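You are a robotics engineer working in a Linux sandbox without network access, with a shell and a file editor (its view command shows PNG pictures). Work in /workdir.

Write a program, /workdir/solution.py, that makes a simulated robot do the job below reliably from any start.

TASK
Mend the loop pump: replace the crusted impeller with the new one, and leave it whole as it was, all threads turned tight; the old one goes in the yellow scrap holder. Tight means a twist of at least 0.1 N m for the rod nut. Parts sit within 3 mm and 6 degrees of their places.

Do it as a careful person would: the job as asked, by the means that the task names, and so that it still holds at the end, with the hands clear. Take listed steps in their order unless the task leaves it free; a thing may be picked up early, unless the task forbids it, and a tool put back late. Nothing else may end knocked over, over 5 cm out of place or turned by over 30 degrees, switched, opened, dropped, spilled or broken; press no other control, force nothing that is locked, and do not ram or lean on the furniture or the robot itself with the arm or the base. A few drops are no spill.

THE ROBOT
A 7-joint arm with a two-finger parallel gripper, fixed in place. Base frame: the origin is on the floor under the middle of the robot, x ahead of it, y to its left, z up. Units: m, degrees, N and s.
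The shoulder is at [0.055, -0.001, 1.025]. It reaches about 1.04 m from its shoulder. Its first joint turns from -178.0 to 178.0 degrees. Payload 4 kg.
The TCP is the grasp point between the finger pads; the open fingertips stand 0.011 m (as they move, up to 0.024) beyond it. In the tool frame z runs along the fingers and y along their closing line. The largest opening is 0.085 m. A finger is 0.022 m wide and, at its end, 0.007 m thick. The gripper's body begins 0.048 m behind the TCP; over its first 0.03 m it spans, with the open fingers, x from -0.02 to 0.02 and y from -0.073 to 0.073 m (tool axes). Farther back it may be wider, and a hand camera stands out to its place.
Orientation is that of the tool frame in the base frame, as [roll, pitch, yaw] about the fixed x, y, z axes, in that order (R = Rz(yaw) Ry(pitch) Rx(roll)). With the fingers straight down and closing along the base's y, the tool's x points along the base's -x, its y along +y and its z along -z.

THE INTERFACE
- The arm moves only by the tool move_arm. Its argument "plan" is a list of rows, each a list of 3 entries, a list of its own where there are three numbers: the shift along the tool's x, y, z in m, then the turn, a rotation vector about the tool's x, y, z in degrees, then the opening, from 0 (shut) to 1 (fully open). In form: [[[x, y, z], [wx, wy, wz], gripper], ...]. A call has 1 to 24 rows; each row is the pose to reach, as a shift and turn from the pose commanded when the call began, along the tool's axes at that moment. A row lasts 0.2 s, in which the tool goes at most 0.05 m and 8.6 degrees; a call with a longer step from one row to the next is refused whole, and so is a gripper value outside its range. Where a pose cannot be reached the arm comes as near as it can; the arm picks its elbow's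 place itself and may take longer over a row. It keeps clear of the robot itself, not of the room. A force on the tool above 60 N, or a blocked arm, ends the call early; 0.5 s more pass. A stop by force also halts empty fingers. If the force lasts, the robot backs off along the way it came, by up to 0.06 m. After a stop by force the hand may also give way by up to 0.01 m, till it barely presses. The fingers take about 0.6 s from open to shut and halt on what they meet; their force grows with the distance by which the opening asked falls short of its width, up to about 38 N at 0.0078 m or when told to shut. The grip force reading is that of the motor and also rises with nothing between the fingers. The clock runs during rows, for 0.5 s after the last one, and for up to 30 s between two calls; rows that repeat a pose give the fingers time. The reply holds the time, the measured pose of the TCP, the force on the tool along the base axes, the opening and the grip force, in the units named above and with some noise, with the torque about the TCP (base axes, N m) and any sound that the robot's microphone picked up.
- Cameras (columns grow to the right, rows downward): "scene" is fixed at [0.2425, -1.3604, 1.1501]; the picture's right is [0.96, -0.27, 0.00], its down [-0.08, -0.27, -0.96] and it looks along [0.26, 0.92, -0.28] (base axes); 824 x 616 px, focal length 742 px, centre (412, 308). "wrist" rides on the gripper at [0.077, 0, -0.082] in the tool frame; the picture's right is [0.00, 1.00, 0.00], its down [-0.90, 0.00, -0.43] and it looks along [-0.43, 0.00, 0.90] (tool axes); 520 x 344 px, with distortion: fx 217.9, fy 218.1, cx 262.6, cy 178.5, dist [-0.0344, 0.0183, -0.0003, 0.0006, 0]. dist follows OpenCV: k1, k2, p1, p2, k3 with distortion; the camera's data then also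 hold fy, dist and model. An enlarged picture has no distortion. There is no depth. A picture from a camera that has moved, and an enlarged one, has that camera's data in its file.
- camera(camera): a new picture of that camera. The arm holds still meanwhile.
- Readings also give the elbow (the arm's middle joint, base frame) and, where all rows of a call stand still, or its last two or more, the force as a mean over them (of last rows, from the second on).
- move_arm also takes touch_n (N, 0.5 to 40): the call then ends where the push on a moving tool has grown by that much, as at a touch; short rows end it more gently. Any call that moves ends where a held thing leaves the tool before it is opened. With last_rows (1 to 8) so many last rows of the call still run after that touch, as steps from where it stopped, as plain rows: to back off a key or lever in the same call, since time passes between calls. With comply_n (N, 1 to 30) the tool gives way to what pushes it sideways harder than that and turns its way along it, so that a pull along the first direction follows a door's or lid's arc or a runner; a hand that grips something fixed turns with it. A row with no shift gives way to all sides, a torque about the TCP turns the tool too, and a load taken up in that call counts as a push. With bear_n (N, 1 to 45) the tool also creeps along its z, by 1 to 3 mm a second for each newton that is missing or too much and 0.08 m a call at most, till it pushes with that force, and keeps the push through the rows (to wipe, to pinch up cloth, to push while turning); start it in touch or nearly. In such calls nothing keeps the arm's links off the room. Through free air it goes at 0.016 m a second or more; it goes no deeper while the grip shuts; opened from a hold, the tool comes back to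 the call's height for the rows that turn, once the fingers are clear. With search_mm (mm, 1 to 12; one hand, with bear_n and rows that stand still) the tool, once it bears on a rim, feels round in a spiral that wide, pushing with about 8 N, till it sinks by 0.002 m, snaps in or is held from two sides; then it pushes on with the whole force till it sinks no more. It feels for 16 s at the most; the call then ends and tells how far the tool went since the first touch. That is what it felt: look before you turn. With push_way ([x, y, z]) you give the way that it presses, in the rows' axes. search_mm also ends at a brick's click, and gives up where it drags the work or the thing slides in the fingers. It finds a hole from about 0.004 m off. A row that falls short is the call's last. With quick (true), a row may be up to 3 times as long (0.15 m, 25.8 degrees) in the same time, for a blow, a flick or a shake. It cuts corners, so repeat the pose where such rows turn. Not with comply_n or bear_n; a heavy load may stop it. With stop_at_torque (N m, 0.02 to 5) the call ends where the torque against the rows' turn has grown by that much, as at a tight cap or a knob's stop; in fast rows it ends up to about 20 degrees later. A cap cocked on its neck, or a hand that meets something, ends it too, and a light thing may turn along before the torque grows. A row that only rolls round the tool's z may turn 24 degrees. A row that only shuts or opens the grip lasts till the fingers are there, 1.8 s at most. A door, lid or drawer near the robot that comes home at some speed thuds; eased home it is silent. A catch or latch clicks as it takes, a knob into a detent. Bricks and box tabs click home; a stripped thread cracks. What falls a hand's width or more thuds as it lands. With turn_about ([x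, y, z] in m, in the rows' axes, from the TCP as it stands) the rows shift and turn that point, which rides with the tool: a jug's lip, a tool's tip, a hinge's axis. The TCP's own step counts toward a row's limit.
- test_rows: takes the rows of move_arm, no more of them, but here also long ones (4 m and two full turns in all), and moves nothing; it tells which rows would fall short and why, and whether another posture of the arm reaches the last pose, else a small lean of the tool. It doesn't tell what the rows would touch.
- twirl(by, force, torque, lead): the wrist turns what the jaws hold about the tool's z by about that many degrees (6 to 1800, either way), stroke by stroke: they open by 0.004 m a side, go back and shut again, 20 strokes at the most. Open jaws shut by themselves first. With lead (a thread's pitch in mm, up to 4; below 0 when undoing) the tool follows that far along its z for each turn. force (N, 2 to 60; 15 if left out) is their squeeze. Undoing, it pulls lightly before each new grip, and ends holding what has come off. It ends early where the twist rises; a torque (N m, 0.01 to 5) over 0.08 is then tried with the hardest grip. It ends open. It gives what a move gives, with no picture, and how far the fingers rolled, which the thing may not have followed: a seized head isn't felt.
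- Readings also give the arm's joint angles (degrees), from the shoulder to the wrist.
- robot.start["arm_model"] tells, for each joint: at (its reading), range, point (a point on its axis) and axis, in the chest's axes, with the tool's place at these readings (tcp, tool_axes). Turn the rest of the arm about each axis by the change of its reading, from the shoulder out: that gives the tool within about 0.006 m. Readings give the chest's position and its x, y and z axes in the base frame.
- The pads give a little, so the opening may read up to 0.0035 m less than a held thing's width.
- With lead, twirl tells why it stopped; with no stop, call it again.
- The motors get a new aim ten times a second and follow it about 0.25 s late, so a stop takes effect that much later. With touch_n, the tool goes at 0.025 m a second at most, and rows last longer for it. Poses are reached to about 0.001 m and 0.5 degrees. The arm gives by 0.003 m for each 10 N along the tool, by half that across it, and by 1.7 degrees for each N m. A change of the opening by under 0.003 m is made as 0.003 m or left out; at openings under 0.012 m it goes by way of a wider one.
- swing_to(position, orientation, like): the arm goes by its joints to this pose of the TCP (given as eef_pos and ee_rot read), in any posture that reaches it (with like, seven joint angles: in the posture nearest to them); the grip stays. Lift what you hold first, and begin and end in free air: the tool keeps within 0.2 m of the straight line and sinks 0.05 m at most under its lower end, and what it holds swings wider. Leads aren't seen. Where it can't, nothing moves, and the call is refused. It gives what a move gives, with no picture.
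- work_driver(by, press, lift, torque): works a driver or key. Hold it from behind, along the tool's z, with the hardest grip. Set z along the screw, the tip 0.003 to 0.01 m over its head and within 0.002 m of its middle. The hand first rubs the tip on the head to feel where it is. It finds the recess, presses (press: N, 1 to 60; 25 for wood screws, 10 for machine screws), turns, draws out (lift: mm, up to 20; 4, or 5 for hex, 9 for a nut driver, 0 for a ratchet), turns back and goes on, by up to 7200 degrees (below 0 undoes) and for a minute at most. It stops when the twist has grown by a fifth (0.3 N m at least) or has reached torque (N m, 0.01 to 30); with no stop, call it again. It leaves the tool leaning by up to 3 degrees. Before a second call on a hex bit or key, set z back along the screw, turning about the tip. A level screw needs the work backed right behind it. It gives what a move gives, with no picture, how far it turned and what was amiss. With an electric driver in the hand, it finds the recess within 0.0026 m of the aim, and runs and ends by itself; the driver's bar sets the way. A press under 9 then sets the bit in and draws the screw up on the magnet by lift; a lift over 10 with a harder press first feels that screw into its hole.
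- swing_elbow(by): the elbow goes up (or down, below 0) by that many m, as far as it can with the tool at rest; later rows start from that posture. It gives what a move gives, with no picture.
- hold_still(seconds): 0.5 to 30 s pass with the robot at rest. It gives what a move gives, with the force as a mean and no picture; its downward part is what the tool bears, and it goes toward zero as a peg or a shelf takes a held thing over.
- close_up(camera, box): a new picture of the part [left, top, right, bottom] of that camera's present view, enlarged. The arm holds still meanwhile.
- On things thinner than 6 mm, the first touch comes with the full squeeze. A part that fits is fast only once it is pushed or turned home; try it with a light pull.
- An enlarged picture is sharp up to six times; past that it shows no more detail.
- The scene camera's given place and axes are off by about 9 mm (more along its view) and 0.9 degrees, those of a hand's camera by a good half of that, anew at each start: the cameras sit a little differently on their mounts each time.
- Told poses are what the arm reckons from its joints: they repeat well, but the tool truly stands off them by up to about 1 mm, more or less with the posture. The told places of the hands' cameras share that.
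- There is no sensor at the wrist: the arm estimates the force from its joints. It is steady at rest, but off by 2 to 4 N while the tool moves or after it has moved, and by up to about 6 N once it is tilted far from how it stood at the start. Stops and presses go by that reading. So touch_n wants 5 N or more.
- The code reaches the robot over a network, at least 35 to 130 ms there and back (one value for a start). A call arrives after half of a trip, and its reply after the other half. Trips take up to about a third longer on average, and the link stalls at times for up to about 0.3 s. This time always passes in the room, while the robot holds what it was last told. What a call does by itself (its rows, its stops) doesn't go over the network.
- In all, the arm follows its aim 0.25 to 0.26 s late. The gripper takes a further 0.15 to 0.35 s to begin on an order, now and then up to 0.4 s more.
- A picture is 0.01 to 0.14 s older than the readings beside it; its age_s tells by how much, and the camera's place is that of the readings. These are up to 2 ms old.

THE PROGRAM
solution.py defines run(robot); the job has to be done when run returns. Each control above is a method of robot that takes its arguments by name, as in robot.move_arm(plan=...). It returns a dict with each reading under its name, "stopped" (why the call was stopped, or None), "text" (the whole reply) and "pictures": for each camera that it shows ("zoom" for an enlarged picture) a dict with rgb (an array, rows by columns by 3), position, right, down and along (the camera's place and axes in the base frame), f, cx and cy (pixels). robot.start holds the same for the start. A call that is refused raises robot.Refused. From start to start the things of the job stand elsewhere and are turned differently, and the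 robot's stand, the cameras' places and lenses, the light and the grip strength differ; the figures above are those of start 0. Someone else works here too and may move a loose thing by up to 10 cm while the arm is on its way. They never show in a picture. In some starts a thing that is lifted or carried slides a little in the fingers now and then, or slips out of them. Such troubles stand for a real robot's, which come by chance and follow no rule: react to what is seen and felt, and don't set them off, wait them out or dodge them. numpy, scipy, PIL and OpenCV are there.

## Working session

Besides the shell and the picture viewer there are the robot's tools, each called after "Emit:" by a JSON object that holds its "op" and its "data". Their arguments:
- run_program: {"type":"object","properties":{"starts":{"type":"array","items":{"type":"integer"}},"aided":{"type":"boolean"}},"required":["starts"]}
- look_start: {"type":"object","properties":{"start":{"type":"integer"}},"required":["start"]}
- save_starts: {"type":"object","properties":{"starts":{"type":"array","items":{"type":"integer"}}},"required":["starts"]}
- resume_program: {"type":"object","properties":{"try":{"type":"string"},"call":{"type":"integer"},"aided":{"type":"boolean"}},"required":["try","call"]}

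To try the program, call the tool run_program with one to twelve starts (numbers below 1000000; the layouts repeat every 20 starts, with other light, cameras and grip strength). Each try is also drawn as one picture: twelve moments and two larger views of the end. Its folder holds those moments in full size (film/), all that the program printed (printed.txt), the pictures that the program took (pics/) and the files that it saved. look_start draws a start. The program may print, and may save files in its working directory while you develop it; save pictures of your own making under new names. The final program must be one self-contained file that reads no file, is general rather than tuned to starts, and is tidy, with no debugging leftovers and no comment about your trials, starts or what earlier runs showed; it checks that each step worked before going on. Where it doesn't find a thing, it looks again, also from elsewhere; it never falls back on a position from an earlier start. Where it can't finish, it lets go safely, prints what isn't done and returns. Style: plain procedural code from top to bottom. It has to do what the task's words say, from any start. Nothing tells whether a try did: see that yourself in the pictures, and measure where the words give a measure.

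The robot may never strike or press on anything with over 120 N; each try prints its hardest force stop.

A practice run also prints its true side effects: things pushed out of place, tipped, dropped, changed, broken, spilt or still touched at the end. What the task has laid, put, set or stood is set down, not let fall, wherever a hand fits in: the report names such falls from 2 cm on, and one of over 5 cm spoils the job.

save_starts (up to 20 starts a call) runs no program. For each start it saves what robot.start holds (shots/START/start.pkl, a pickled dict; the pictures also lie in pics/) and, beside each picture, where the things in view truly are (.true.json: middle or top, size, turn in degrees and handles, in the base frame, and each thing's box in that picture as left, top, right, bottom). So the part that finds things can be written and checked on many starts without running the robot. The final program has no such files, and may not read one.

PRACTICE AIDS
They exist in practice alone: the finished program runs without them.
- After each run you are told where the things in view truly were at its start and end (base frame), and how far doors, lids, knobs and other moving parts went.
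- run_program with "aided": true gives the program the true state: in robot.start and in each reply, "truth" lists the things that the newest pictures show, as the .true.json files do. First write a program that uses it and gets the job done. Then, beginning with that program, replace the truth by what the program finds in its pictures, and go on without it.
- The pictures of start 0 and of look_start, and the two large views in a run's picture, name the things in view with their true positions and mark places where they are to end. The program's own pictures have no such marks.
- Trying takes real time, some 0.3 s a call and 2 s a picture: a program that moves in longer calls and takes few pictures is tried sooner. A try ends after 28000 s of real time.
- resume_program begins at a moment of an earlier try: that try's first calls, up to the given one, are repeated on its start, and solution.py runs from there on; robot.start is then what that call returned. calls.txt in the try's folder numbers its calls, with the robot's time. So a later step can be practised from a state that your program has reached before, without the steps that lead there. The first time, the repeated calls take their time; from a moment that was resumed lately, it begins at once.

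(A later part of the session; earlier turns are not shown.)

```bash
cd /workdir; wc -l src/*.py; cat src/a.py src/b.py
```

```text
  171 src/a.py
  250 src/b.py
  165 src/c.py
  364 src/d.py
  510 src/e.py
 1460 total
"""Replace the crusted impeller of the loop pump and put the pump together again.

Poses are 4 x 4 frames in the base frame; a part's frame has its origin in the middle of its foot.
Lengths are in m and angles in degrees, save in the tables of shapes, which are in mm.
"""
import itertools
import math
from types import SimpleNamespace

import cv2
import numpy as np
from scipy.spatial.transform import Rotation

MM = 0.001
UP = np.array([0.0, 0.0, 1.0])
BENCH_HEIGHT = 0.74
SHOULDER = np.array([0.06, 0.0, 1.025])
UPPER_ARM, FOREARM, WRIST_REACH = 0.421, 0.314, 0.718
WRIST_TO_TCP = 0.309
FULL_GAP = 0.085
ROOM = 0.011
ENOUGH_ROOM = 0.007
PITCH = 0.8 * MM
ROD_CIRCLE = 0.04
ROD_TIP = 0.167

arm = SimpleNamespace()
eye = SimpleNamespace()
bench = SimpleNamespace()
pump = SimpleNamespace()


class Stuck(Exception):
    """The job cannot go on."""


    """The part was missed or got away, so the step has to begin anew."""


# ---------------------------------------------------------------------------------------------- geometry

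def wrap(angle, period=360.0):
    return (angle + period / 2) % period - period / 2


def heading(angle):
    return np.array([math.cos(math.radians(angle)), math.sin(math.radians(angle)), 0.0])


def azimuth(point):
    return math.degrees(math.atan2(point[1] - SHOULDER[1], point[0] - SHOULDER[0]))


def apart(a, b):
    """Distance between two points as seen from above."""
    return math.hypot(a[0] - b[0], a[1] - b[1])


def frame(shift=(0, 0, 0), turn=(0, 0, 0)):
    pose = np.eye(4)
    pose[:3, :3] = Rotation.from_rotvec(np.array(turn, float), degrees=True).as_matrix()
    pose[:3, 3] = shift
    return pose


def upright(point, yaw=0.0):
    return frame(point, yaw * UP)


def origin(pose):
    return pose[:3, 3].copy()


def turn_of(pose):
    return Rotation.from_matrix(pose[:3, :3]).as_rotvec(degrees=True)


def tilt_of(pose):
    return math.degrees(math.acos(np.clip(pose[2, 2], -1, 1)))


def yaw_of(pose):
    return math.degrees(math.atan2(pose[1, 0], pose[0, 0]))


def facing(pose):
    """The way that a part, upright or tipped about its level y axis, has its x axis or its tip."""
    return math.degrees(math.atan2(-pose[0, 1], pose[1, 1]))


def angle_between(a, b):
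    return np.linalg.norm(turn_of(inverse(a) @ b))


def inverse(pose):
    return np.linalg.inv(pose)


def carried(pose, points):
    return np.asarray(points, float) @ pose[:3, :3].T + pose[:3, 3]


def raised(pose, by):
    return frame(by * UP) @ pose


def pointing(point, yaw, lean=(0.0, 0.0)):
    """The tool's frame with the fingers down, then leaned about its own x and y."""
    return upright(point, yaw) @ frame(turn=(180, 0, 0)) @ frame(turn=(lean[0], lean[1], 0))


def yaw_and_lean(tool):
    _, _, z, w = Rotation.from_matrix((frame(turn=(180, 0, 0)) @ tool)[:3, :3]).as_quat()
    yaw = wrap(-2 * math.degrees(math.atan2(z, w)))
    return yaw, turn_of(inverse(pointing((0, 0, 0), yaw)) @ tool)[:2]


# ---------------------------------------------------------------------------------------------- shapes

def shape(rings=(), walls=(), bars=(), opaque=True):
    """Edges of a part: rings (r, z, x, y), round walls (r, z0, z1, x, y) and straight bars (from, to)."""
    points, tangents = [], []
    for r, z, x, y in ((*ring, 0, 0)[:4] for ring in rings):
        a = np.linspace(0, 2 * np.pi, int(np.clip(4 * r, 14, 72)), endpoint=False)
        points.append(np.stack([x + r * np.cos(a), y + r * np.sin(a), z + 0 * a], 1))
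        tangents.append(np.stack([-np.sin(a), np.cos(a), 0 * a], 1))
    for a, b in np.array(bars, float):
        length = np.linalg.norm(b - a)
        points.append(np.linspace(a, b, min(int(length), 20)))
        tangents.append(np.tile((b - a) / length, (len(points[-1]), 1)))
    walls = np.array([(*wall, 0, 0)[:5] for wall in walls], float).reshape(-1, 5) * MM
    return SimpleNamespace(points=np.concatenate(points) * MM, tangents=np.concatenate(tangents), walls=walls,
                           solids=walls if opaque else walls[:0])


def joined(*placed):
    """One shape out of several (shape, shift) pairs."""
    def moved(walls, shift):
        return walls + [0, shift[2], shift[2], shift[0], shift[1]]
    return SimpleNamespace(points=np.concatenate([s.points + shift for s, shift in placed]),
                           tangents=np.concatenate([s.tangents for s, _ in placed]),
                           walls=np.concatenate([moved(s.walls, shift) for s, shift in placed]),
                           solids=np.concatenate([moved(s.solids, shift) for s, shift in placed]))


RODS = [tuple(ROD_CIRCLE / MM * heading(120 * k)[:2]) for k in range(3)]
CORNERS = [(1, 1), (-1, 1), (-1, -1), (1, -1)]
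TIPS = shape(rings=[(1.6, 167, *rod) for rod in RODS], walls=[(2.45, 146, 166.3, *rod) for rod in RODS])
BODY = shape(rings=[(46, 52), (44, 54), (34, 60.5)] + [(3.5, 9, 50.8 * x, 50.8 * y) for x, y in CORNERS]
             + [(1.6, 167, *rod) for rod in RODS],
             walls=[(46, 8, 52), (34, 54, 55)] + [(2.45, 54, 166.3, *rod) for rod in RODS],
             bars=[((59.5 * x, 57 * y, 8), (59.5 * x, -57 * y, 8)) for x, y in CORNERS[:2]]
             + [((57 * x, 59.5 * y, 8), (-57 * x, 59.5 * y, 8)) for x, y in CORNERS[1:3]])
FLOOR = shape(rings=[(23.6, 55), (27.6, 55.5)])
IMPELLER = shape(rings=[(20, 0), (20, 3), (6.9, 20), (2.45, 20)], walls=[(20, 0, 3), (7, 9, 20)])
COVER = shape(rings=[(29, 0), (29, 26), (22, 33), (5.8, 33)], walls=[(29, 0, 26), (23.4, 26, 31.5)])
TUBE = shape(rings=[(27.9, 69.6), (24, 69.6)], walls=[(27.9, 0, 69.6)], opaque=False)
TOP = shape(rings=[(29, 13), (28, 14), (8, 25), (9, 24)] + [(r, 14, *rod) for rod in RODS for r in (8.5, 2.8)],
            walls=[(29, 6, 13), (9, 14, 24)] + [(8.5, 6, 14, *rod) for rod in RODS])
NUT = shape(rings=[(9.6, 16), (3.2, 16), (10, 5.5)], walls=[(10, 5.5, 15.6)])

# The same parts with the edges that show only when they have fallen over.
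LOOSE_IMPELLER = shape(rings=[(20, 0), (20, 3), (6.9, 20), (2.45, 20), (3.3, 0)], walls=[(20, 0, 3), (7, 9, 20)])
LOOSE_COVER = shape(rings=[(29, 0), (24, 0), (29, 26), (22, 33), (5.8, 33)], walls=[(29, 0, 26), (23.4, 26, 31.5)])
LOOSE_TUBE = shape(rings=[(27.9, 0), (27.9, 69.6)], walls=[(27.9, z, z + 23.2) for z in (0, 23.2, 46.4)], opaque=False)
LOOSE_TOP = joined((TOP, np.zeros(3)), (shape(rings=[(29, 6), (23.3, 0)] + [(r, 6, *rod) for rod in RODS for r in (8.5, 4.2)],
                                              walls=[(23.3, 0, 6)]), np.zeros(3)))
LOOSE_NUT = shape(rings=[(9.6, 16), (3.2, 16), (10, 5.5), (6.1, 0), (3.2, 0)], walls=[(10, 5.5, 15.6), (6.1, 0, 5.5)],
                  bars=[(10 * heading(angle) + 7 * UP, 10 * heading(angle) + 14.5 * UP) for angle in range(0, 360, 30)])


# ---------------------------------------------------------------------------------------------- pictures

def camera_frame(picture):
    u, _, vt = np.linalg.svd(np.array([picture['right'], picture['down'], picture['along']], float).T)
    pose = frame(picture['position'])
    pose[:3, :3] = u @ vt
    return pose


def shot_of(picture):
    """A picture with its camera's data and a mask of what is free to be looked at."""
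    rgb = np.ascontiguousarray(picture['rgb'], np.uint8)
    shot = SimpleNamespace(told=camera_frame(picture), f=picture['f'], centre=np.array([picture['cx'], picture['cy']]),
                           rgb=rgb, smooth=cv2.GaussianBlur(rgb.astype(np.float32), (0, 0), 0.8),
                           free=np.zeros(rgb.shape[:2], np.uint8))
    shot.free[4:-4, 4:-4] = 1
    return shot


def hand_shot(picture):
    """A picture from the hand camera, placed by the tool's own reading so that seeing and moving agree."""
    shot = shot_of(picture)
    shot.tool = shot.told @ inverse(eye.mount)
    shot.tool[:3, 3] = origin(arm.tool)
    shot.told = shot.tool @ eye.mount
    blank_fingers(shot, arm.gap)
    return shot


def viewpoint(shot):
    return shot.told @ eye.fix


def pixels(shot, points):
    """Where points, given in the camera's frame, lie in the picture."""
    return shot.centre + shot.f * points[..., :2] / np.maximum(points[..., 2:], MM)


def pixels_of(shot, points):
    return pixels(shot, carried(inverse(viewpoint(shot)), points))


def on_level(shot, pixel, z):
    """The point at height z that a pixel shows."""
    view = viewpoint(shot)
    ray = view[:3, :3] @ np.append((np.asarray(pixel) - shot.centre) / shot.f, 1)
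    return origin(view) + ray * (z - view[2, 3]) / min(ray[2], -0.05)


def sample(image, places):
    flat = places.reshape(len(places), -1, 2).astype(np.float32)
    values = cv2.remap(image, flat[..., 0], flat[..., 1], cv2.INTER_LINEAR)
    return values.reshape(places.shape[:-1] + image.shape[2:])


def blank(shot, points):
    hull = cv2.convexHull(np.clip(pixels_of(shot, points), -9000, 9000).astype(np.int32))
    cv2.fillConvexPoly(shot.free, hull, 0)


def finger_tip(gap):
    """How far the fingertips stand beyond the TCP at this opening."""
    return math.sqrt(0.0571 ** 2 - (gap / 2 - 0.005) ** 2) - 0.0325


def blank_fingers(shot, gap):
    tip, inner = finger_tip(gap), gap / 2
    for side in (-1, 1):
        for xs, ys, zs in (((-0.011, 0.011), (inner, inner + 0.009), (tip - MM, tip - 0.04)),
                           ((-0.012, 0.012), (inner + 0.006, inner + 0.016), (tip - 0.018, tip - 0.05)),
                           ((-0.018, 0.018), (inner + 0.003, inner + 0.035), (tip - 0.04, -0.06))):
            blank(shot, carried(shot.tool, [(x, side * y, z) for x, y, z in itertools.product(xs, ys, zs)]))


def blank_part(shot, form, pose, margin=MM):
    for r, z0, z1, x, y in form.walls:
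        rim = [(x, y, z) + (r + margin) * heading(a) for a in range(0, 360, 15) for z in (z0, z1)]
        blank(shot, carried(pose, rim))


def colour_mask(rgb, colour):
    """The pixels of a colour (lowest hue, highest hue, least saturation), once the pale bench top has been made neutral."""
    image = cv2.GaussianBlur(rgb, (0, 0), 1.0).astype(np.float32)
    palest = image.min(2)
    low, high = np.percentile(palest, (65, 85))
    white = np.median(image[(low <= palest) & (palest <= high)], axis=0)
    hsv = cv2.cvtColor((image * white.min() / white).astype(np.uint8), cv2.COLOR_RGB2HSV)
    return cv2.inRange(hsv, (colour[0], colour[2], 25), (colour[1], 255, 255))


def patches(shot, mask, z):
    """Middle, sides, turn and filled share of every patch of a mask, taken to lie at height z."""
    found = []
    for contour in cv2.findContours(mask, cv2.RETR_EXTERNAL, cv2.CHAIN_APPROX_SIMPLE)[0]:
        if cv2.contourArea(contour) > 60:
            outline = np.array([on_level(shot, pixel, z)[:2] / MM for pixel in contour[:, 0]], np.float32)
            middle, sides, yaw = cv2.minAreaRect(outline)
            found.append(SimpleNamespace(middle=np.append(np.array(middle) * MM, z), sides=np.array(sides) * MM, yaw=yaw,
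                                         fill=cv2.contourArea(outline) / max(sides[0] * sides[1], 1)))
    return found


# ---------------------------------------------------------------------------------------------- matching shapes to pictures

def hidden(lens, points, solids):
    """Which points lie behind one of the solid cylinders, seen from the lens."""
    ray = lens - points
    length = np.linalg.norm(ray, axis=1)
    ray = ray / length[:, None]
    rise = np.where(abs(ray[:, 2]) < 1e-6, 1e-6, ray[:, 2])
    flat = np.maximum((ray[:, :2] ** 2).sum(1), 1e-9)
    behind = np.zeros(len(points), bool)
    for r, z0, z1, x, y in solids:
        offset = points[:, :2] - (x, y)
        middle = -(offset * ray[:, :2]).sum(1) / flat
        half = middle ** 2 - ((offset ** 2).sum(1) - (r - 0.3 * MM) ** 2) / flat
        root = np.sqrt(np.maximum(half, 0))
        levels = np.sort([(z0 + 0.1 * MM - points[:, 2]) / rise, (z1 - 0.1 * MM - points[:, 2]) / rise], axis=0)
        enter = np.maximum(np.maximum(middle - root, levels[0]), 0)
        behind |= (half > 0) & (enter < np.minimum(np.minimum(middle + root, levels[1]), length))
    return behind


def outline(shot, form, relative):
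    """The edge points of a shape that face the camera, with their pixels and normals in the picture."""
    lens = origin(inverse(relative))
    points, tangents = [form.points], [form.tangents]
    for r, z0, z1, x, y in form.walls:
        distance = apart(lens, (x, y))
        if distance > 1.3 * r:
            towards = math.degrees(math.atan2(lens[1] - y, lens[0] - x))
            levels = np.arange(z0 + MM, z1, max(1.5 * MM, (z1 - z0) / 14))[:, None]
            for side in (-1, 1):
                points.append((x, y, 0) + r * heading(towards + side * math.degrees(math.acos(r / distance))) + levels * UP)
                tangents.append(np.tile(UP, (len(levels), 1)))
    points, tangents = np.concatenate(points), np.concatenate(tangents)
    shown = ~hidden(lens, points, form.solids)
    points, tangents = points[shown], tangents[shown]
    places = pixels(shot, carried(relative, points))
    along = pixels(shot, carried(relative, points + 0.1 * MM * tangents)) - places
    along /= np.maximum(np.linalg.norm(along, axis=1, keepdims=True), 1e-9)
    return points, places, along[:, ::-1] * (1, -1)


def edge_field(shot, blur):
    """For each pixel the doubled angle of its edge, scaled by how clear that edge is, and whether it is free."""
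    image = cv2.GaussianBlur(shot.smooth, (0, 0), 0.5 * blur)
    gx, gy = (cv2.Sobel(image, -1, *order) / 8 for order in ((1, 0), (0, 1)))
    xx, yy, xy = (cv2.GaussianBlur((a * b).sum(2), (0, 0), 0.7 * blur) for a, b in ((gx, gx), (gy, gy), (gx, gy)))
    weight = shot.free / (xx + yy + (5.0 / blur) ** 2)
    return np.dstack([(xx - yy) * weight, 2 * xy * weight, shot.free]).astype(np.float32)


def agreement(field, places, normals):
    """How well edges run along an outline, from about 0 by chance to 1, for several layings of it."""
    values = sample(field, places)
    along = values[..., 0] * (normals[:, 0] ** 2 - normals[:, 1] ** 2) + values[..., 1] * 2 * normals[:, 0] * normals[:, 1]
    return along.sum(1) / np.maximum(values[..., 2].sum(1), 0.5 * len(normals))


def likeness(shot, form, pose):
    _, places, normals = outline(shot, form, inverse(viewpoint(shot)) @ pose)
    return float(agreement(edge_field(shot, 1.2), places[None], normals)[0])


def search(shot, form, poses, radius):
    """The best laying of a shape at any of these poses, shifted sideways by up to radius."""
    to_camera = inverse(viewpoint(shot))
    scale = shot.f / (to_camera @ poses[0])[2, 3]
    step = max(1.5 / scale, radius / 45 * len(poses) ** 0.25)
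    field = edge_field(shot, max(1.2, step * scale))
    grid = np.arange(-math.floor(radius / step), math.floor(radius / step) + 1) * step
    shifts = np.array([(x, y, 0) for x in grid for y in grid if math.hypot(x, y) <= radius])
    best = (-1.0, poses[0])
    for pose in poses:
        points, _, normals = outline(shot, form, to_camera @ pose)
        places = pixels(shot, carried(to_camera @ pose, points)[None] + (shifts @ to_camera[:3, :3].T)[:, None])
        scores = agreement(field, places, normals)
        if scores.max() > best[0]:
            best = (scores.max(), frame(shifts[scores.argmax()]) @ pose)
    return best[1]


def edge_marks(shot, form, pose, reach):
    """For each point of the outline, the edge that the picture shows within reach pixels of it."""
    points, places, normals = outline(shot, form, inverse(viewpoint(shot)) @ pose)
    steps = np.arange(-reach - 1, reach + 1.01, 0.5)
    across = places[:, None] + steps[:, None] * normals[:, None]
    profile = sum(sample(shot.smooth, across + k * normals[:, None, ::-1] * (1, -1)) for k in (-1, 0, 1)) / 3
    slope = np.linalg.norm(profile[:, 2:] - profile[:, :-2], axis=2)
    peaks = (slope[:, 1:-1] >= slope[:, :-2]) & (slope[:, 1:-1] > slope[:, 2:])
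    merit = np.sqrt(slope[:, 1:-1]) * peaks * np.exp(-(steps[2:-2] / reach) ** 2)
    best, rows = merit.argmax(1) + 1, np.arange(len(points))
    before, peak, after = (slope[rows, best + k] for k in (-1, 0, 1))
    offset = steps[1:-1][best] + 0.5 * np.clip(0.5 * (before - after) / np.minimum(before - 2 * peak + after, -1e-6), -0.5, 0.5)
    weights = np.clip(peak / 12, 0, 1) ** 2 * (merit.max(1) > 0) * sample(shot.free, across).all(1)
    return SimpleNamespace(shot=shot, points=points, places=places + offset[:, None] * normals, normals=normals, weights=weights)


def adjust(marks, relative, values, spread):
    """Robust least squares for the values, each expected near 0 within 1, that lay the outlines on their marks.

    relative(values, i) is the shape's pose in the camera's frame of the i-th picture.
    """
    def misfit(v):
        return np.concatenate([((pixels(m.shot, carried(relative(v, i), m.points)) - m.places) * m.normals).sum(1)
                               for i, m in enumerate(marks)])
    weights = np.concatenate([m.weights * min(2.0, 300 / max(m.weights.sum(), 1)) for m in marks])
    unit = np.eye(len(values))
    for _ in range(4):
        errors = misfit(values)
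        slopes = np.stack([(misfit(values + 0.01 * row) - errors) / 0.01 for row in unit], 1)
        weighted = slopes * (weights / (1 + (errors / spread) ** 2))[:, None]
        values = values - np.linalg.solve(weighted.T @ slopes + unit, weighted.T @ errors + values)
    return values


def refine(shot, form, pose, slack, level=None):
    """The pose that fits the picture best. slack: how far each shift (mm) and turn may be off, in the base's axes.

    With level, the edges near that height of the shape count most.
    """
    def varied(v):
        return frame(origin(pose) + v[:3] * slack[:3] * MM, v[3:] * slack[3:]) @ frame(-origin(pose)) @ pose
    to_camera, values = inverse(viewpoint(shot)), np.zeros(6)
    for reach in (6, 4, 3, 2, 2):
        marks = edge_marks(shot, form, varied(values), reach)
        if level is not None:
            marks.weights /= 1 + ((marks.points[:, 2] - level) / 0.04) ** 2
        values = adjust([marks], lambda v, _: to_camera @ varied(v), values, 0.3 * reach)
    return varied(values)


def solve_camera(views, form, guess):
    """Correct the hand camera's mounting from views of the pump, each a picture with the pose that fits it."""
    marks = [edge_marks(shot, form, pose, 2) for shot, pose in views]

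    def unpack(v):
        return frame(v[:3] * 6 * MM, v[3:6] * 0.7), guess @ frame(v[6:9] * (0.02, 0.02, 0.001), v[9] * 5 * UP)

    def relative(v, i):
        fix, pose = unpack(v)
        return inverse(views[i][0].told @ fix) @ frame(v[10 + 6 * i:13 + 6 * i] * 0.2 * MM) @ pose @ frame(
            0.16 * UP, v[13 + 6 * i:16 + 6 * i] * 0.1) @ frame(-0.16 * UP)
    values = np.zeros(10 + 6 * len(views))
    for spread in (30, 3, 0.6):
        values = adjust(marks, relative, values, spread)
    eye.fix, pump.pose = unpack(values)
```

```bash
cd /workdir; cat src/c.py src/d.py
```

```text
# ---------------------------------------------------------------------------------------------- moving the arm

def note(reply):
    arm.tool = frame(reply['eef_pos'])
    arm.tool[:3, :3] = Rotation.from_euler('xyz', reply['ee_rot'], degrees=True).as_matrix()
    arm.force, arm.twist = np.array(reply['force']), reply['moment'][2]
    arm.gap, arm.wrist, arm.settled = reply['finger_gap'], reply['joint angles'][6], False


def start_from(reply):
    note(reply)
    arm.aim, arm.arrivals = arm.tool, 0


def send(rows, gap=None, free=True, **options):
    """Run rows (shift, turn) from the commanded pose and tell whether the tool got to the last one.

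    The commanded pose is not told: arm.aim follows it, helped by each arrival in free air.
    """
    arm.opening = arm.opening if gap is None else gap
    reply = arm.robot.move_arm(plan=[[[float(v) for v in shift], [float(v) for v in turn], arm.opening / FULL_GAP]
                                     for shift, turn in rows], **options)
    note(reply)
    arm.aim = arm.aim @ frame(*rows[-1])
    miss = inverse(arm.aim) @ arm.tool
    arrived = not reply['stopped'] and np.linalg.norm(origin(miss)) < 0.008
    if not arrived:
        start_from(reply)
    elif free:
        arm.arrivals += 1
        trust = max(1 / arm.arrivals, 0.1)
        arm.aim = arm.aim @ frame(trust * origin(miss), trust * turn_of(miss))
    if arm.held and ('left the tool' in str(reply['stopped']) or arm.gap < 0.5 * arm.width):
        raise Again
    return arrived


def follow(poses, **options):
    for first in range(0, len(poses), 20):
        rows = [inverse(arm.aim) @ pose for pose in poses[first:first + 20]]
        if not send([(origin(row), turn_of(row)) for row in rows], **options):
            return False
    return True


def jaws(gap):
    follow([arm.aim], gap=gap, free=False)


def nudge(up):
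    follow([raised(arm.aim, up)], free=False)


def wrist_angle(yaw, point):
    return wrap(yaw - azimuth(point))


def winding():
    """How far the hand is turned from pointing away from the robot, counted the way that the wrist is wound."""
    return arm.wrist + wrap(wrist_angle(yaw_and_lean(arm.aim)[0], origin(arm.aim)) - arm.wrist)


def in_reach(tool):
    return np.linalg.norm(carried(tool, (0, 0, -WRIST_TO_TCP)) - SHOULDER) < WRIST_REACH


def comfortable(tool):
    """Whether the arm gets to a pose with room to spare, its wrist bent the usual way and not wound to its end."""
    wrist = carried(tool, (0, 0, -WRIST_TO_TCP))
    reach, side = np.linalg.norm(wrist - SHOULDER), heading(azimuth(wrist) + 90)
    if not 0.32 < reach < WRIST_REACH - 0.004:
        return False
    dip = math.degrees(math.acos((FOREARM ** 2 + reach ** 2 - UPPER_ARM ** 2) / (2 * FOREARM * reach)))
    forearm = carried(frame(turn=dip * side), (wrist - SHOULDER) / reach)
    hinge = np.cross(forearm, tool[:3, 2])
    bend = np.linalg.norm(hinge)
    return forearm @ tool[:3, 2] > -0.3 and hinge @ side > max(0.12, 0.45 * bend) and hinge @ tool[:3, 1] < 0.86 * bend


def leaned_into_reach(tool):
    """The same pose, with the fingers leaned outward as far as the arm needs to get there."""
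    point = origin(tool)
    for lean in np.arange(0, 50, 0.5):
        leaned = frame(point, lean * heading(azimuth(point) - 90)) @ frame(-point) @ tool
        if in_reach(leaned):
            break
    return leaned


def go(goal, step=0.04, **options):
    """Move straight to a pose, rolling the way that keeps the wrist within its range."""
    here, there = origin(arm.aim), origin(goal)
    yaw, goal_yaw = yaw_and_lean(arm.aim)[0], yaw_and_lean(goal)[0]
    tilt, goal_tilt = (turn_of(pose @ inverse(pointing(here, angle))) for pose, angle in ((arm.aim, yaw), (goal, goal_yaw)))
    turn = wrap(goal_yaw - yaw)
    if abs(turn) > 10 or apart(here, there) > 0.06:
        turn = wrist_angle(goal_yaw, there) - winding() + azimuth(there) - azimuth(here)
    least = max(1, math.ceil(np.linalg.norm(there - here) / step), math.ceil(abs(turn) / 8.2))
    for count in range(least, least + 30):
        path = [leaned_into_reach(frame(here + s * (there - here), tilt + s * (goal_tilt - tilt))
                                  @ pointing((0, 0, 0), yaw + s * turn)) for s in np.arange(1, count + 1) / count]
        if all(angle_between(a, b) < 8.3 for a, b in zip([arm.aim] + path, path)):
            break
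    return follow(path, **options)


def feel(goal, force=6, step=0.004):
    """Move slowly to a pose and tell whether something was met on the way."""
    return not go(goal, step, free=False, touch_n=force)


def roll(by, **options):
    """Turn the hand about its own axis, anticlockwise as seen from above."""
    count = math.ceil(abs(by) / 13.4)
    return send([((0, 0, 0), -by * s * UP) for s in np.arange(1, count + 1) / count], **options)


def travel(goal, gap=None, descend=True):
    """Move to a pose over the top of everything on the bench, or only to the place over it."""
    hanging = 0.035 if arm.held is None else max(0.03, np.linalg.norm(origin(arm.held.grip))) + 0.012 + 0.02 * arm.held.fallen
    clear = bench.z + 0.175 + hanging
    legs = [(raised(goal, max(0.0, clear - goal[2, 3])), gap)]
    if arm.aim[2, 3] < clear - 0.004:
        legs.insert(0, (raised(arm.aim, clear - arm.aim[2, 3]), None))
    if descend and goal[2, 3] < clear:
        legs.append((goal, gap))
    for pose, opening in legs:
        if not go(pose, gap=opening):
            raise Stuck('the arm was held up on its way')


def swing(goal):
    """Go by the joints to a pose high over the bench, with the hand open and the arm in its usual posture."""
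    go(raised(arm.aim, max(bench.z + 0.28 - arm.aim[2, 3], 0.0)), gap=FULL_GAP)
    posture = [azimuth(origin(goal)), 30, 0, 60, 0, 86, wrist_angle(yaw_and_lean(goal)[0], origin(goal))]
    try:
        start_from(arm.robot.swing_to(position=origin(goal).tolist(), like=posture,
                                      orientation=Rotation.from_matrix(goal[:3, :3]).as_euler('xyz', degrees=True).tolist()))
    except arm.robot.Refused:
        log('  swing REFUSED')
        travel(goal)


def viewing(point, yaw, distance, lean=(0.0, 0.0)):
    """The tool pose that has a point in the middle of the hand camera's picture."""
    tool = pointing((0, 0, 0), yaw, lean)
    return frame(point - carried(tool @ eye.mount, (0, 0, distance))) @ tool


def snap(points=None, margin=0.008):
    """An enlarged picture from the hand camera that takes in the points, or its whole view."""
    if not arm.settled:
        note(arm.robot.hold_still(seconds=0.5))
        arm.settled = True
    size, box = eye.size, [0, 0, *eye.size]
    if points is not None:
        seen = carried(inverse(arm.tool @ eye.mount @ eye.fix), points)
        places = np.clip(pixels(eye, seen), 0, size)
        half = np.ptp(places, axis=0) / 2 + margin * eye.f / max(seen[:, 2].min(), 0.05)
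        half = size * np.clip((half / size).max(), 1 / 11, 0.5)
        middle = np.clip((places.min(0) + places.max(0)) / 2, half, size - half)
        box = [*(middle - half), *(middle + half)]
    return hand_shot(arm.robot.close_up(camera='wrist', box=[int(round(v)) for v in box])['pictures']['zoom'])


# ---------------------------------------------------------------------------------------------- the parts

def new_part(name, form, loose_form, seat, tilts, girth, **sizes):
    """seat: its foot in the pump's frame; tilts: how it can lie;
    girth: width and heights of its widest round; width: across the jaws in its usual grip; grip_z: the TCP's height
    in it; ahead: its axis ahead of the TCP, so that the fingers pass the rods; entry: how far it slides on."""
    part = SimpleNamespace(name=name, form=form, loose_form=loose_form,
                           seat=np.array(seat, float) * MM, tilts=tilts, girth=np.array(girth) * MM, keyed=form is TOP,
                           on_pump=True, fallen=False, lost=False, pose=None, grip=None, grip_yaw=None, rise=0.0, caught=True)
    vars(part).update({key: size * MM for key, size in sizes.items()})
    return part


def list_parts():
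    pump.old, pump.new = (new_part(name, IMPELLER, LOOSE_IMPELLER, (0, 0, 55), (0, 90, 138, 180), (40, 0, 3),
                                   radius=20, height=20, width=14, grip_z=34.5, ahead=4, entry=14)
                          for name in ('crusted impeller', 'new impeller'))
    pump.cover = new_part('pump cover', COVER, LOOSE_COVER, (0, 0, 55), (0, 90, 180), (58, 10, 22),
                          radius=29, height=33, width=58, grip_z=35, ahead=4, entry=6)
    pump.tube = new_part('reservoir tube', TUBE, LOOSE_TUBE, (0, 0, 81), (0, 90), (56, 32, 44),
                         radius=28, height=70, width=56, grip_z=70, ahead=2, entry=7)
    pump.top = new_part('reservoir top', TOP, LOOSE_TOP, (0, 0, 145), (0, 180), (58, 6, 13),
                        radius=49, height=25, width=18, grip_z=40, ahead=0, entry=16)
    pump.nuts = [new_part('rod nut', NUT, LOOSE_NUT, (*rod, 159), (0, 57, 90, 180), (20, 6, 15.5),
                          radius=10, height=16, width=20, grip_z=27, ahead=0, entry=8) for rod in RODS]
    pump.whole = SimpleNamespace(name='pump', seat=np.zeros(3), height=0.17, width=0.057, grip_z=0.142, ahead=0.004, on_pump=True, fallen=False)
    pump.parts = [pump.old, pump.new, pump.cover, pump.tube, pump.top, *pump.nuts]
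    pump.new.on_pump = False


def pump_shape():
    placed = [(BODY, np.zeros(3))] + [(part.form, part.seat) for part in pump.parts if part.on_pump]
    return joined(*placed, *([] if pump.cover.on_pump else [(FLOOR, np.zeros(3))]))


def seat_of(part):
    return pump.pose @ frame(part.seat)


def turned(pose, angles):
    return [pose @ frame(turn=angle * UP) for angle in angles]


def fit_standing(shot, form, poses, radius, keyed=False, level=None):
    """Pose and likeness of a shape that stands upright near one of the poses."""
    pose = refine(shot, form, search(shot, form, poses, radius), np.array([3, 3, 0, 0, 0, 3 * keyed]), level)
    return pose, likeness(shot, form, pose)


def middle_of(part, pose):
    return carried(pose, part.height / 2 * UP)


def floor_under(part, pose):
    """The point under a part's middle, level with its lowest edge."""
    return np.array([*middle_of(part, pose)[:2], carried(pose, part.loose_form.points)[:, 2].min()])


def resting(part, point, yaw, tilt):
    """The pose in which a part lies with its middle over a point of its floor, tipped by tilt toward yaw."""
    pose = frame(turn=yaw * UP) @ frame(turn=(0, tilt, 0))
    return frame(point - floor_under(part, pose)) @ pose


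def fit_resting(shot, part, point, radius, tilt, yaw=None):
    """Pose and likeness of a part that lies near a point with this tilt, toward about that yaw or any."""
    form, step = part.loose_form if part.fallen else part.form, 0.3 / max(2 * part.radius, part.height)
    period = 360 if tilt % 180 else 120 * part.keyed
    yaws = [facing(part.pose)] if not period else yaw + step * np.arange(-2, 3) if yaw is not None \
        else facing(part.pose) + np.arange(-period / 2, period / 2, step)
    pose = search(shot, form, [resting(part, point, angle, tilt) for angle in yaws], radius)
    pose = refine(shot, form, pose, np.array([3, 3, 0, 0, 0, step * (period > 0)]))
    return pose, likeness(shot, form, pose)


def around(point, radius):
    return np.array([point + radius * heading(angle) for angle in range(0, 360, 45)])


# ---------------------------------------------------------------------------------------------- the survey

GREEN, BLUE, YELLOW = (58, 93, 45), (98, 120, 45), (14, 32, 110)


def mat_in(shot):
    """The largest green patch within reach, or None."""
    green = [patch for patch in patches(shot, colour_mask(shot.rgb, GREEN) * shot.free, bench.z)
             if apart(patch.middle, SHOULDER) < 0.95 and patch.sides.min() > 0.15]
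    return max(green, key=lambda patch: patch.sides.prod() * patch.fill, default=None)


def find_pump(shot):
    """Try the pump's shape on each blue patch of its top's size."""
    best = (None, 0.5)
    for patch in patches(shot, colour_mask(shot.rgb, BLUE), bench.z + 0.159):
        if 0.04 < patch.sides.min() and patch.sides.max() < 0.11 and apart(patch.middle, SHOULDER) < 0.8:
            close = snap(around(patch.middle, 0.06), 0.02)
            top, score = fit_standing(close, joined((TOP, np.zeros(3)), *[(NUT, nut.seat - 0.145 * UP) for nut in pump.nuts]),
                                      turned(upright(patch.middle - 0.014 * UP), range(0, 120, 5)), 0.015, True)
            log('  pump?', patch.middle.round(3), patch.sides.round(3), round(score, 2))
            if score > best[1]:
                best = (raised(top, -0.145), score)
    return best[0]


def find_spare(shot):
    """Try the impeller's shape on each blue patch of the tray's size."""
    best = (None, 0.5)
    for patch in patches(shot, colour_mask(shot.rgb, BLUE), bench.z + 0.01):
        if 0.08 < patch.sides.min() and patch.sides.max() < 0.15 and patch.fill > 0.7 and apart(patch.middle, SHOULDER) < 1.05:
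            found = fit_standing(snap(around(patch.middle, 0.065)), IMPELLER, [upright(patch.middle - 0.006 * UP)], 0.055)
            log('  spare?', patch.middle.round(3), patch.sides.round(3), round(found[1], 2))
            best = max(best, found, key=lambda pair: pair[1])
    return best[0]


def find_holder(shot):
    """The middle of the yellow patch that is a rectangle of the holder's size."""
    yellow = [patch for patch in patches(shot, colour_mask(shot.rgb, YELLOW), bench.z + 0.02)
              if 0.07 < patch.sides.min() and patch.sides.max() < 0.115 and patch.fill > 0.85 and apart(patch.middle, SHOULDER) < 0.9]
    return max(yellow, key=lambda patch: patch.fill).middle if yellow else None


def map_bench(shot):
    """Note where the mat is free, where cloth lies and where the leaflet rises behind the mat."""
    cell = 0.005
    grid = np.stack(np.meshgrid(np.arange(0.1, 1.0, cell), np.arange(-1.0, 1.0, cell), [bench.z], indexing='ij'), -1)[:, :, 0]
    green = (sample(colour_mask(shot.rgb, GREEN), pixels_of(shot, grid)) > 127).astype(np.uint8)
    _, labels, stats, _ = cv2.connectedComponentsWithStats(cv2.morphologyEx(green, cv2.MORPH_CLOSE, np.ones((3, 3))))
    mat = labels == 1 + stats[1:, cv2.CC_STAT_AREA].argmax()
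    hull = cv2.convexHull(np.argwhere(mat)[:, ::-1].astype(np.int32))
    from_pump = np.linalg.norm(grid - origin(pump.pose), axis=2)
    mat |= (cv2.fillConvexPoly(0 * green, hull, 1) > 0) & (from_pump < 0.15)
    room = cv2.distanceTransform(mat.astype(np.uint8), cv2.DIST_L2, 5) * cell
    bench.spots = np.dstack([grid, room])[::2, ::2][room[::2, ::2] > 0.015]
    corners = grid[hull[:, 0, 1], hull[:, 0, 0]]
    bench.middle = (corners.min(0) + corners.max(0)) / 2
    sides = [(a, b) for a, b in zip(corners, np.roll(corners, 1, axis=0)) if min(a[0], b[0]) > bench.middle[0]]
    a, b = max(sides, key=lambda side: abs(side[0][1] - side[1][1]))
    bench.back = np.polyfit([a[1], b[1]], [a[0], b[0]], 1)
    yellow = sample(colour_mask(shot.rgb, YELLOW), pixels_of(shot, grid + 0.03 * UP)) > 127
    bench.cloth = [(x, y, 0.015, 0.06) for x, y, _ in grid[::4, ::4][(yellow & ~mat & (from_pump > 0.16))[::4, ::4]]]
    log('  bench', bench.middle.round(3), bench.back.round(3), len(bench.spots), len(bench.cloth))


def survey():
    """Find the pump, the new impeller and the scrap holder, from more places if need be. Gives the pictures to measure in."""
    mat = mat_in(shot_of(arm.robot.start['pictures']['scene']))
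    middle = mat.middle if mat else 0.6 * heading(azimuth(origin(arm.tool)) / 2) + bench.z * UP
    first = leaned_into_reach(viewing(middle - (0.06, 0, 0), 0, 0.5, (0, 25)))
    swing(first)
    overview = holder_view = pump.pose = None
    for shift in ((0, 0), (0, 0.15), (0, -0.15), (-0.1, 0), (0.05, 0.3), (-0.05, -0.3), (0, 0.6)):
        if any(shift):
            go(frame((*shift, 0)) @ first)
        shot = snap()
        if overview is None and mat_in(shot):
            overview = shot
        if holder_view is None and find_holder(shot) is not None:
            holder_view = shot
        if pump.pose is None:
            pump.pose = find_pump(shot)
        if pump.new.pose is None:
            pump.new.pose = find_spare(shot)
        if not any(found is None for found in (overview, holder_view, pump.pose, pump.new.pose)):
            return overview, holder_view
    raise Stuck('the mat, the pump, the new impeller and the scrap holder were not all found')


def calibrate():
    """Look at the pump from all round, to learn how the hand camera truly sits and where the pump stands."""
    form, views, toward = pump_shape(), [], azimuth(origin(pump.pose))
    for roll, distance, lean in ((0, 0.24, 12), (155, 0.17, 0), (95, 0.17, 0), (45, 0.17, 20), (0, 0.17, 0),
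                                 (-45, 0.17, -12), (-95, 0.17, 0), (-155, 0.17, 0)):
        middle = carried(pump.pose, 0.17 * UP)
        travel(viewing(middle, toward + roll, distance, (0, lean)))
        shot = snap(around(middle, 0.05), 0.012 if views else 0.03)
        if views:
            guesses = [raised(pump.pose, views[0][1][2, 3] - bench.z + dz * MM) for dz in (-3, 0, 3)]
        else:
            guesses = [raised(pose, dz * MM) for pose in turned(pump.pose, (0, 120, 240)) for dz in range(-16, 17, 4)]
        pose = search(shot, form, guesses, 0.02)
        pose = refine(shot, form, pose, np.array([5, 5, 5, 1, 1, 2]), 0.16)
        log('  view', show(pose), round(likeness(shot, form, pose), 2))
        if likeness(shot, form, pose) > 0.6:
            pump.pose = pump.pose if views else upright((*pose[:2, 3], bench.z), yaw_of(pose))
            views.append((shot, pose))
    if len(views) < 7:
        raise Again
    solve_camera(views, form, pump.pose)
    bench.z = pump.pose[2, 3]
    log('  calibrated', show(eye.fix), turn_of(eye.fix).round(2), show(pump.pose))
    log('     ', [tuple((origin(inverse(pump.pose) @ refine(s, form, pump.pose, np.array([2, 2, 0, 0, 0, 2.]), 0.16))[:2]*1e3).round(2).tolist()) for s, _ in views])


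def remember_bench():
    """Picture the bench from three places round the pump, so that a lost part can be told by what has changed."""
    bench.lookouts, toward = [], azimuth(origin(pump.pose))
    for ahead, aside in ((0.1, 0), (-0.05, 0.17), (-0.05, -0.17)):
        lens = origin(pump.pose) + ahead * heading(toward) + aside * heading(toward + 90) + 0.44 * UP
        post = leaned_into_reach(viewing(lens, azimuth(lens), 0, (0, 23)))
        swing(post)
        bench.lookouts.append((post, snap()))


def blank_others(shot, part):
    """Leave out of a picture the pump and the loose parts other than this one."""
    blank(shot, np.concatenate([around(carried(pump.pose, z * UP), 0.048) for z in (0.03, 0.176)]))
    for other in pump.parts:
        if other is not part and not other.on_pump and not other.lost:
            blank_part(shot, other.loose_form, other.pose, 0.004)


def changes(before, shot, part):
    """The patches in which two pictures from one place differ, save for known things; those nearest to a part's size first."""
    blank_others(shot, part)
    now, near = shot.smooth * np.median((before.smooth + 1) / (shot.smooth + 1), axis=(0, 1)), np.ones((5, 5))
    change = np.maximum(now - cv2.dilate(before.smooth, near), cv2.erode(before.smooth, near) - now).max(2)
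    mask = cv2.morphologyEx((change > 14).astype(np.uint8) * shot.free * before.free, cv2.MORPH_OPEN, np.ones((2, 2)))
    found = patches(shot, cv2.dilate(mask, near), bench.z + part.height / 2)
    area = (2 * part.radius + 0.01) * (max(2 * part.radius, part.height) + 0.01)
    return sorted((patch for patch in found if apart(patch.middle, SHOULDER) < 1.0),
                  key=lambda patch: abs(math.log(patch.sides.prod() * patch.fill / area)))


# ---------------------------------------------------------------------------------------------- room for the hand

def hand_balls(gap):
    """The hand as balls (x, y, z, radius) in the tool's frame."""
    tip, inner = finger_tip(gap), gap / 2
    balls = [(0, 0, z, 0.041) for z in (-0.11, -0.14, -0.17, -0.2, -0.23)] + [(0, 0, -0.27, 0.05), (0, 0, -0.31, 0.05)]
    balls += [(0, 0, -0.07, 0.03), (-0.04, 0, -0.1, 0.027), (0.08, 0, -0.1, 0.028)]
    for side in (-1, 1):
        balls += [(0, side * (inner + 0.002), tip - 0.012, 0.011), (0, side * (inner + 0.008), tip - 0.032, 0.015),
                  (0, side * (inner + 0.018), -0.035, 0.02), (0, side * 0.048, -0.07, 0.025), (0.056, side * 0.025, -0.155, 0.028)]
    return np.array(balls)


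def obstacles(but):
    """What stands on the bench or has a place kept there, as upright cylinders (x, y, radius, height)."""
    own = [(0, 0, 60, 8), (0, 0, 46, 60), (0, 0, 51, 176), (-50, 27, 13, 37), (-50, -27, 13, 37)]
    own += [(at * x, at * y, 60 - at, 8) for x, y in CORNERS for at in (30, 48)]
    standing = [(*carried(pump.pose, (x, y, 0))[:2], radius, height) for x, y, radius, height in np.array(own) * MM]
    standing += [(*part.pose[:2, 3], part.radius, -1 if part.on_pump and not but.on_pump else part.height)
                 for part in pump.parts if part is not but and part.pose is not None]
    return np.array(standing + bench.cloth)


def clearance(tool, gap, standing):
    """The least room between the hand, on its way down to a pose, and the bench, what stands there or the leaflet."""
    balls = hand_balls(gap)
    middles, radii = carried(tool, balls[:, :3]), balls[:, 3]
    heights = middles[:, 2] - bench.z
    beside = np.linalg.norm(middles[:, None, :2] - standing[:, :2], axis=2) - standing[:, 2]
    room = np.hypot(np.maximum(beside, 0), np.maximum(heights[:, None] - standing[:, 3], 0)).min(1)
    behind = np.where(heights < 0.3, np.polyval(bench.back, middles[:, 1]) + 0.3 * heights - middles[:, 0], 1)
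    return (np.min([room, behind, np.where(balls[:, 2] < -0.05, heights, 1)], axis=0) - radii).min()


def gripping(part, point, yaw, lean=0.0):
    """The tool pose that grips a part standing at a point. A leaning hand grips with the low corner of its pads."""
    tip, share = finger_tip(part.width), np.clip(lean / 30, -1, 1)
    pinch = (part.ahead * (1 - abs(share)) - 0.008 * share, 0, tip)
    height = part.grip_z - tip + (0.011 - 0.008 * abs(share)) * math.sin(math.radians(abs(lean)))
    return pointing(point + height * UP, yaw, (0, lean)) @ frame(np.negative(pinch))


def gripping_girth(part, pose, tool, width, turn):
    """Place a tool so that its pads cover the girth of a fallen part and keep off the floor, also once it is turned up."""
    line = carried(pose, np.linspace(*part.girth[1:], 7)[:, None] * UP)
    xs, depths = (grid.ravel() for grid in np.meshgrid(np.arange(-10, 11) * MM, np.arange(-6, 11) * MM))
    tips = line[3] - xs[:, None] * tool[:3, 0] + depths[:, None] * tool[:3, 2]
    on_pad = (line[:, None] - tips) @ tool[:3, :3]
    cover = np.minimum(0.011 - abs(on_pad[..., 0]), -on_pad[..., 2]).clip(-MM, 0.004).mean(0)
    corners = np.stack([tips + side * 0.011 * tool[:3, 0] for side in (-1, 1)])
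    floor = floor_under(part, pose)
    turned_up = resting(part, floor, facing(pose), tilt_of(pose) - turn) @ inverse(pose)
    now, later = (points[..., 2].min(0) - floor[2] for points in (corners, carried(turned_up, corners)))
    best = tips[np.argmax(cover + 0.3 * np.minimum(later - MM, 0) + 10 * np.minimum(now - 1.5 * MM, 0))]
    return frame(best - carried(tool, finger_tip(width) * UP)) @ tool


def upright_ways(part, pose, leans=(0,)):
    """The ways to grip a standing part, the best liked first: its pose, the tool's, the width, by how much it gets turned up."""
    usual = azimuth(origin(pose)) if part.grip_yaw is None or any(leans) else yaw_of(pose) + part.grip_yaw
    for lean, turn in itertools.product(leans, [0, 120, -120] * part.keyed + sorted(range(-180, 180, 15), key=abs)):
        yield pose, gripping(part, origin(pose), usual + turn, lean), part.width, 0


def turning_ways(part, pose):
    """The ways to grip a fallen part from which the hand, leaning over to its other side, turns it up by a quarter at most."""
    turn = min(round(tilt_of(pose)), 90)
    for lean in sorted(range(-45, 56 - turn, 5), key=lambda lean: abs(2 * lean + turn - 10)):
        for spun in turned(pose, range(0, 360, 120 if part.keyed else 30) if tilt_of(pose) > 175 else (0,)):
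            for tool in (pointing((0, 0, 0), facing(spun), (0, lean)), pointing((0, 0, 0), facing(spun) + 180, (0, lean + turn))):
                yield spun, gripping_girth(part, spun, tool, part.girth[0], turn), part.girth[0], turn


def carrying_ways(part, pose):
    """The ways to grip a part so as to bring it to a place where there is more room."""
    if tilt_of(pose) < 20:
        yield from upright_ways(part, pose, (*range(10, 60, 3), *range(-10, -41, -6)))
        return
    sides = [(side, part.girth[0]) for side in range(0, 360, 30 if tilt_of(pose) > 175 and not part.keyed else 180)]
    sides += [(90, part.height), (270, part.height)] if abs(tilt_of(pose) - 90) < 5 else []
    for lean, (side, width) in itertools.product(sorted(range(-40, 51, 10), key=abs), sides):
        yield pose, gripping_girth(part, pose, pointing((0, 0, 0), facing(pose) + side, (0, lean)), width, 0), width, 0


def look_post(tool):
    """The pose from which a part is measured before the tool goes on to grip it."""
    return raised(tool, 0.02) @ frame((0, 0, -0.035))


def roomiest(part, ways):
    """The first of the ways that leaves the hand enough room, or else the one that leaves it most."""
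    standing, best = obstacles(part), SimpleNamespace(room=-1.0)
    for pose, tool, width, turn in ways:
        tried = any(apart(origin(tool), origin(failed)) < 0.03 and angle_between(tool, failed) < 20 for failed in bench.failed)
        if comfortable(tool) and not tried:
            room = min(clearance(tool, width + ROOM, standing), clearance(look_post(tool), width + 2 * ROOM, standing))
            if room > best.room:
                best = SimpleNamespace(pose=pose, grip=inverse(tool) @ pose, width=width, turn=turn, room=room)
            if room > ENOUGH_ROOM:
                break
    return best


def choose_grip(part):
    """The way in which the hand gets at a part on the bench."""
    way = roomiest(part, (upright_ways if tilt_of(part.pose) < 20 else turning_ways)(part, part.pose))
    if way.room < 0.003:
        way = max(way, roomiest(part, carrying_ways(part, part.pose)), key=lambda way: way.room)
    if way.room < -0.02:
        raise Stuck(f'the hand cannot get at the {part.name}')
    return way


def choose_spot(part, now, width, tilt=0):
    """The pose in which to set a part down on the mat: near to where it is now, with room to leave it and to take it again."""
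    standing, size = obstacles(part), part.radius + 0.01 * (tilt > 0)
    loose = standing[:len(standing) - len(bench.cloth)]
    options = []
    for x, y, _, room in bench.spots:
        spacing = (np.linalg.norm(loose[:, :2] - (x, y), axis=1) - loose[:, 2]).min() - size
        if room > min(size + 0.005, 0.04) and spacing > 0.015 and 0.33 < apart((x, y), SHOULDER) < 0.68:
            options.append((apart((x, y), origin(now)) + 6 * max(0, 0.04 - spacing) + 2 * max(0, 0.05 - room), x, y))
    for (least, later), (_, x, y) in itertools.product(((0.015, ENOUGH_ROOM), (0.005, 0.003), (0.003, -2.0)), sorted(options)):
        for turn in sorted(range(-180, 180, 20), key=abs):
            pose = resting(part, np.array([x, y, bench.z]), facing(now) + turn, tilt)
            tool = pose @ inverse(part.grip)
            if comfortable(tool) and clearance(tool, width + ROOM, standing) > least:
                if roomiest(part, (upright_ways if tilt < 50 else turning_ways)(part, pose)).room > later:
                    return pose
    raise Stuck(f'there is no room on the mat for the {part.name}')


def keep_places():
    """Choose the places of the large parts first, so that the small ones do not take up the room."""
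    for part in (pump.top, pump.tube, pump.cover):
        part.grip = inverse(gripping(part, np.zeros(3), 0))
        part.pose = choose_spot(part, pump.pose, part.width)
```

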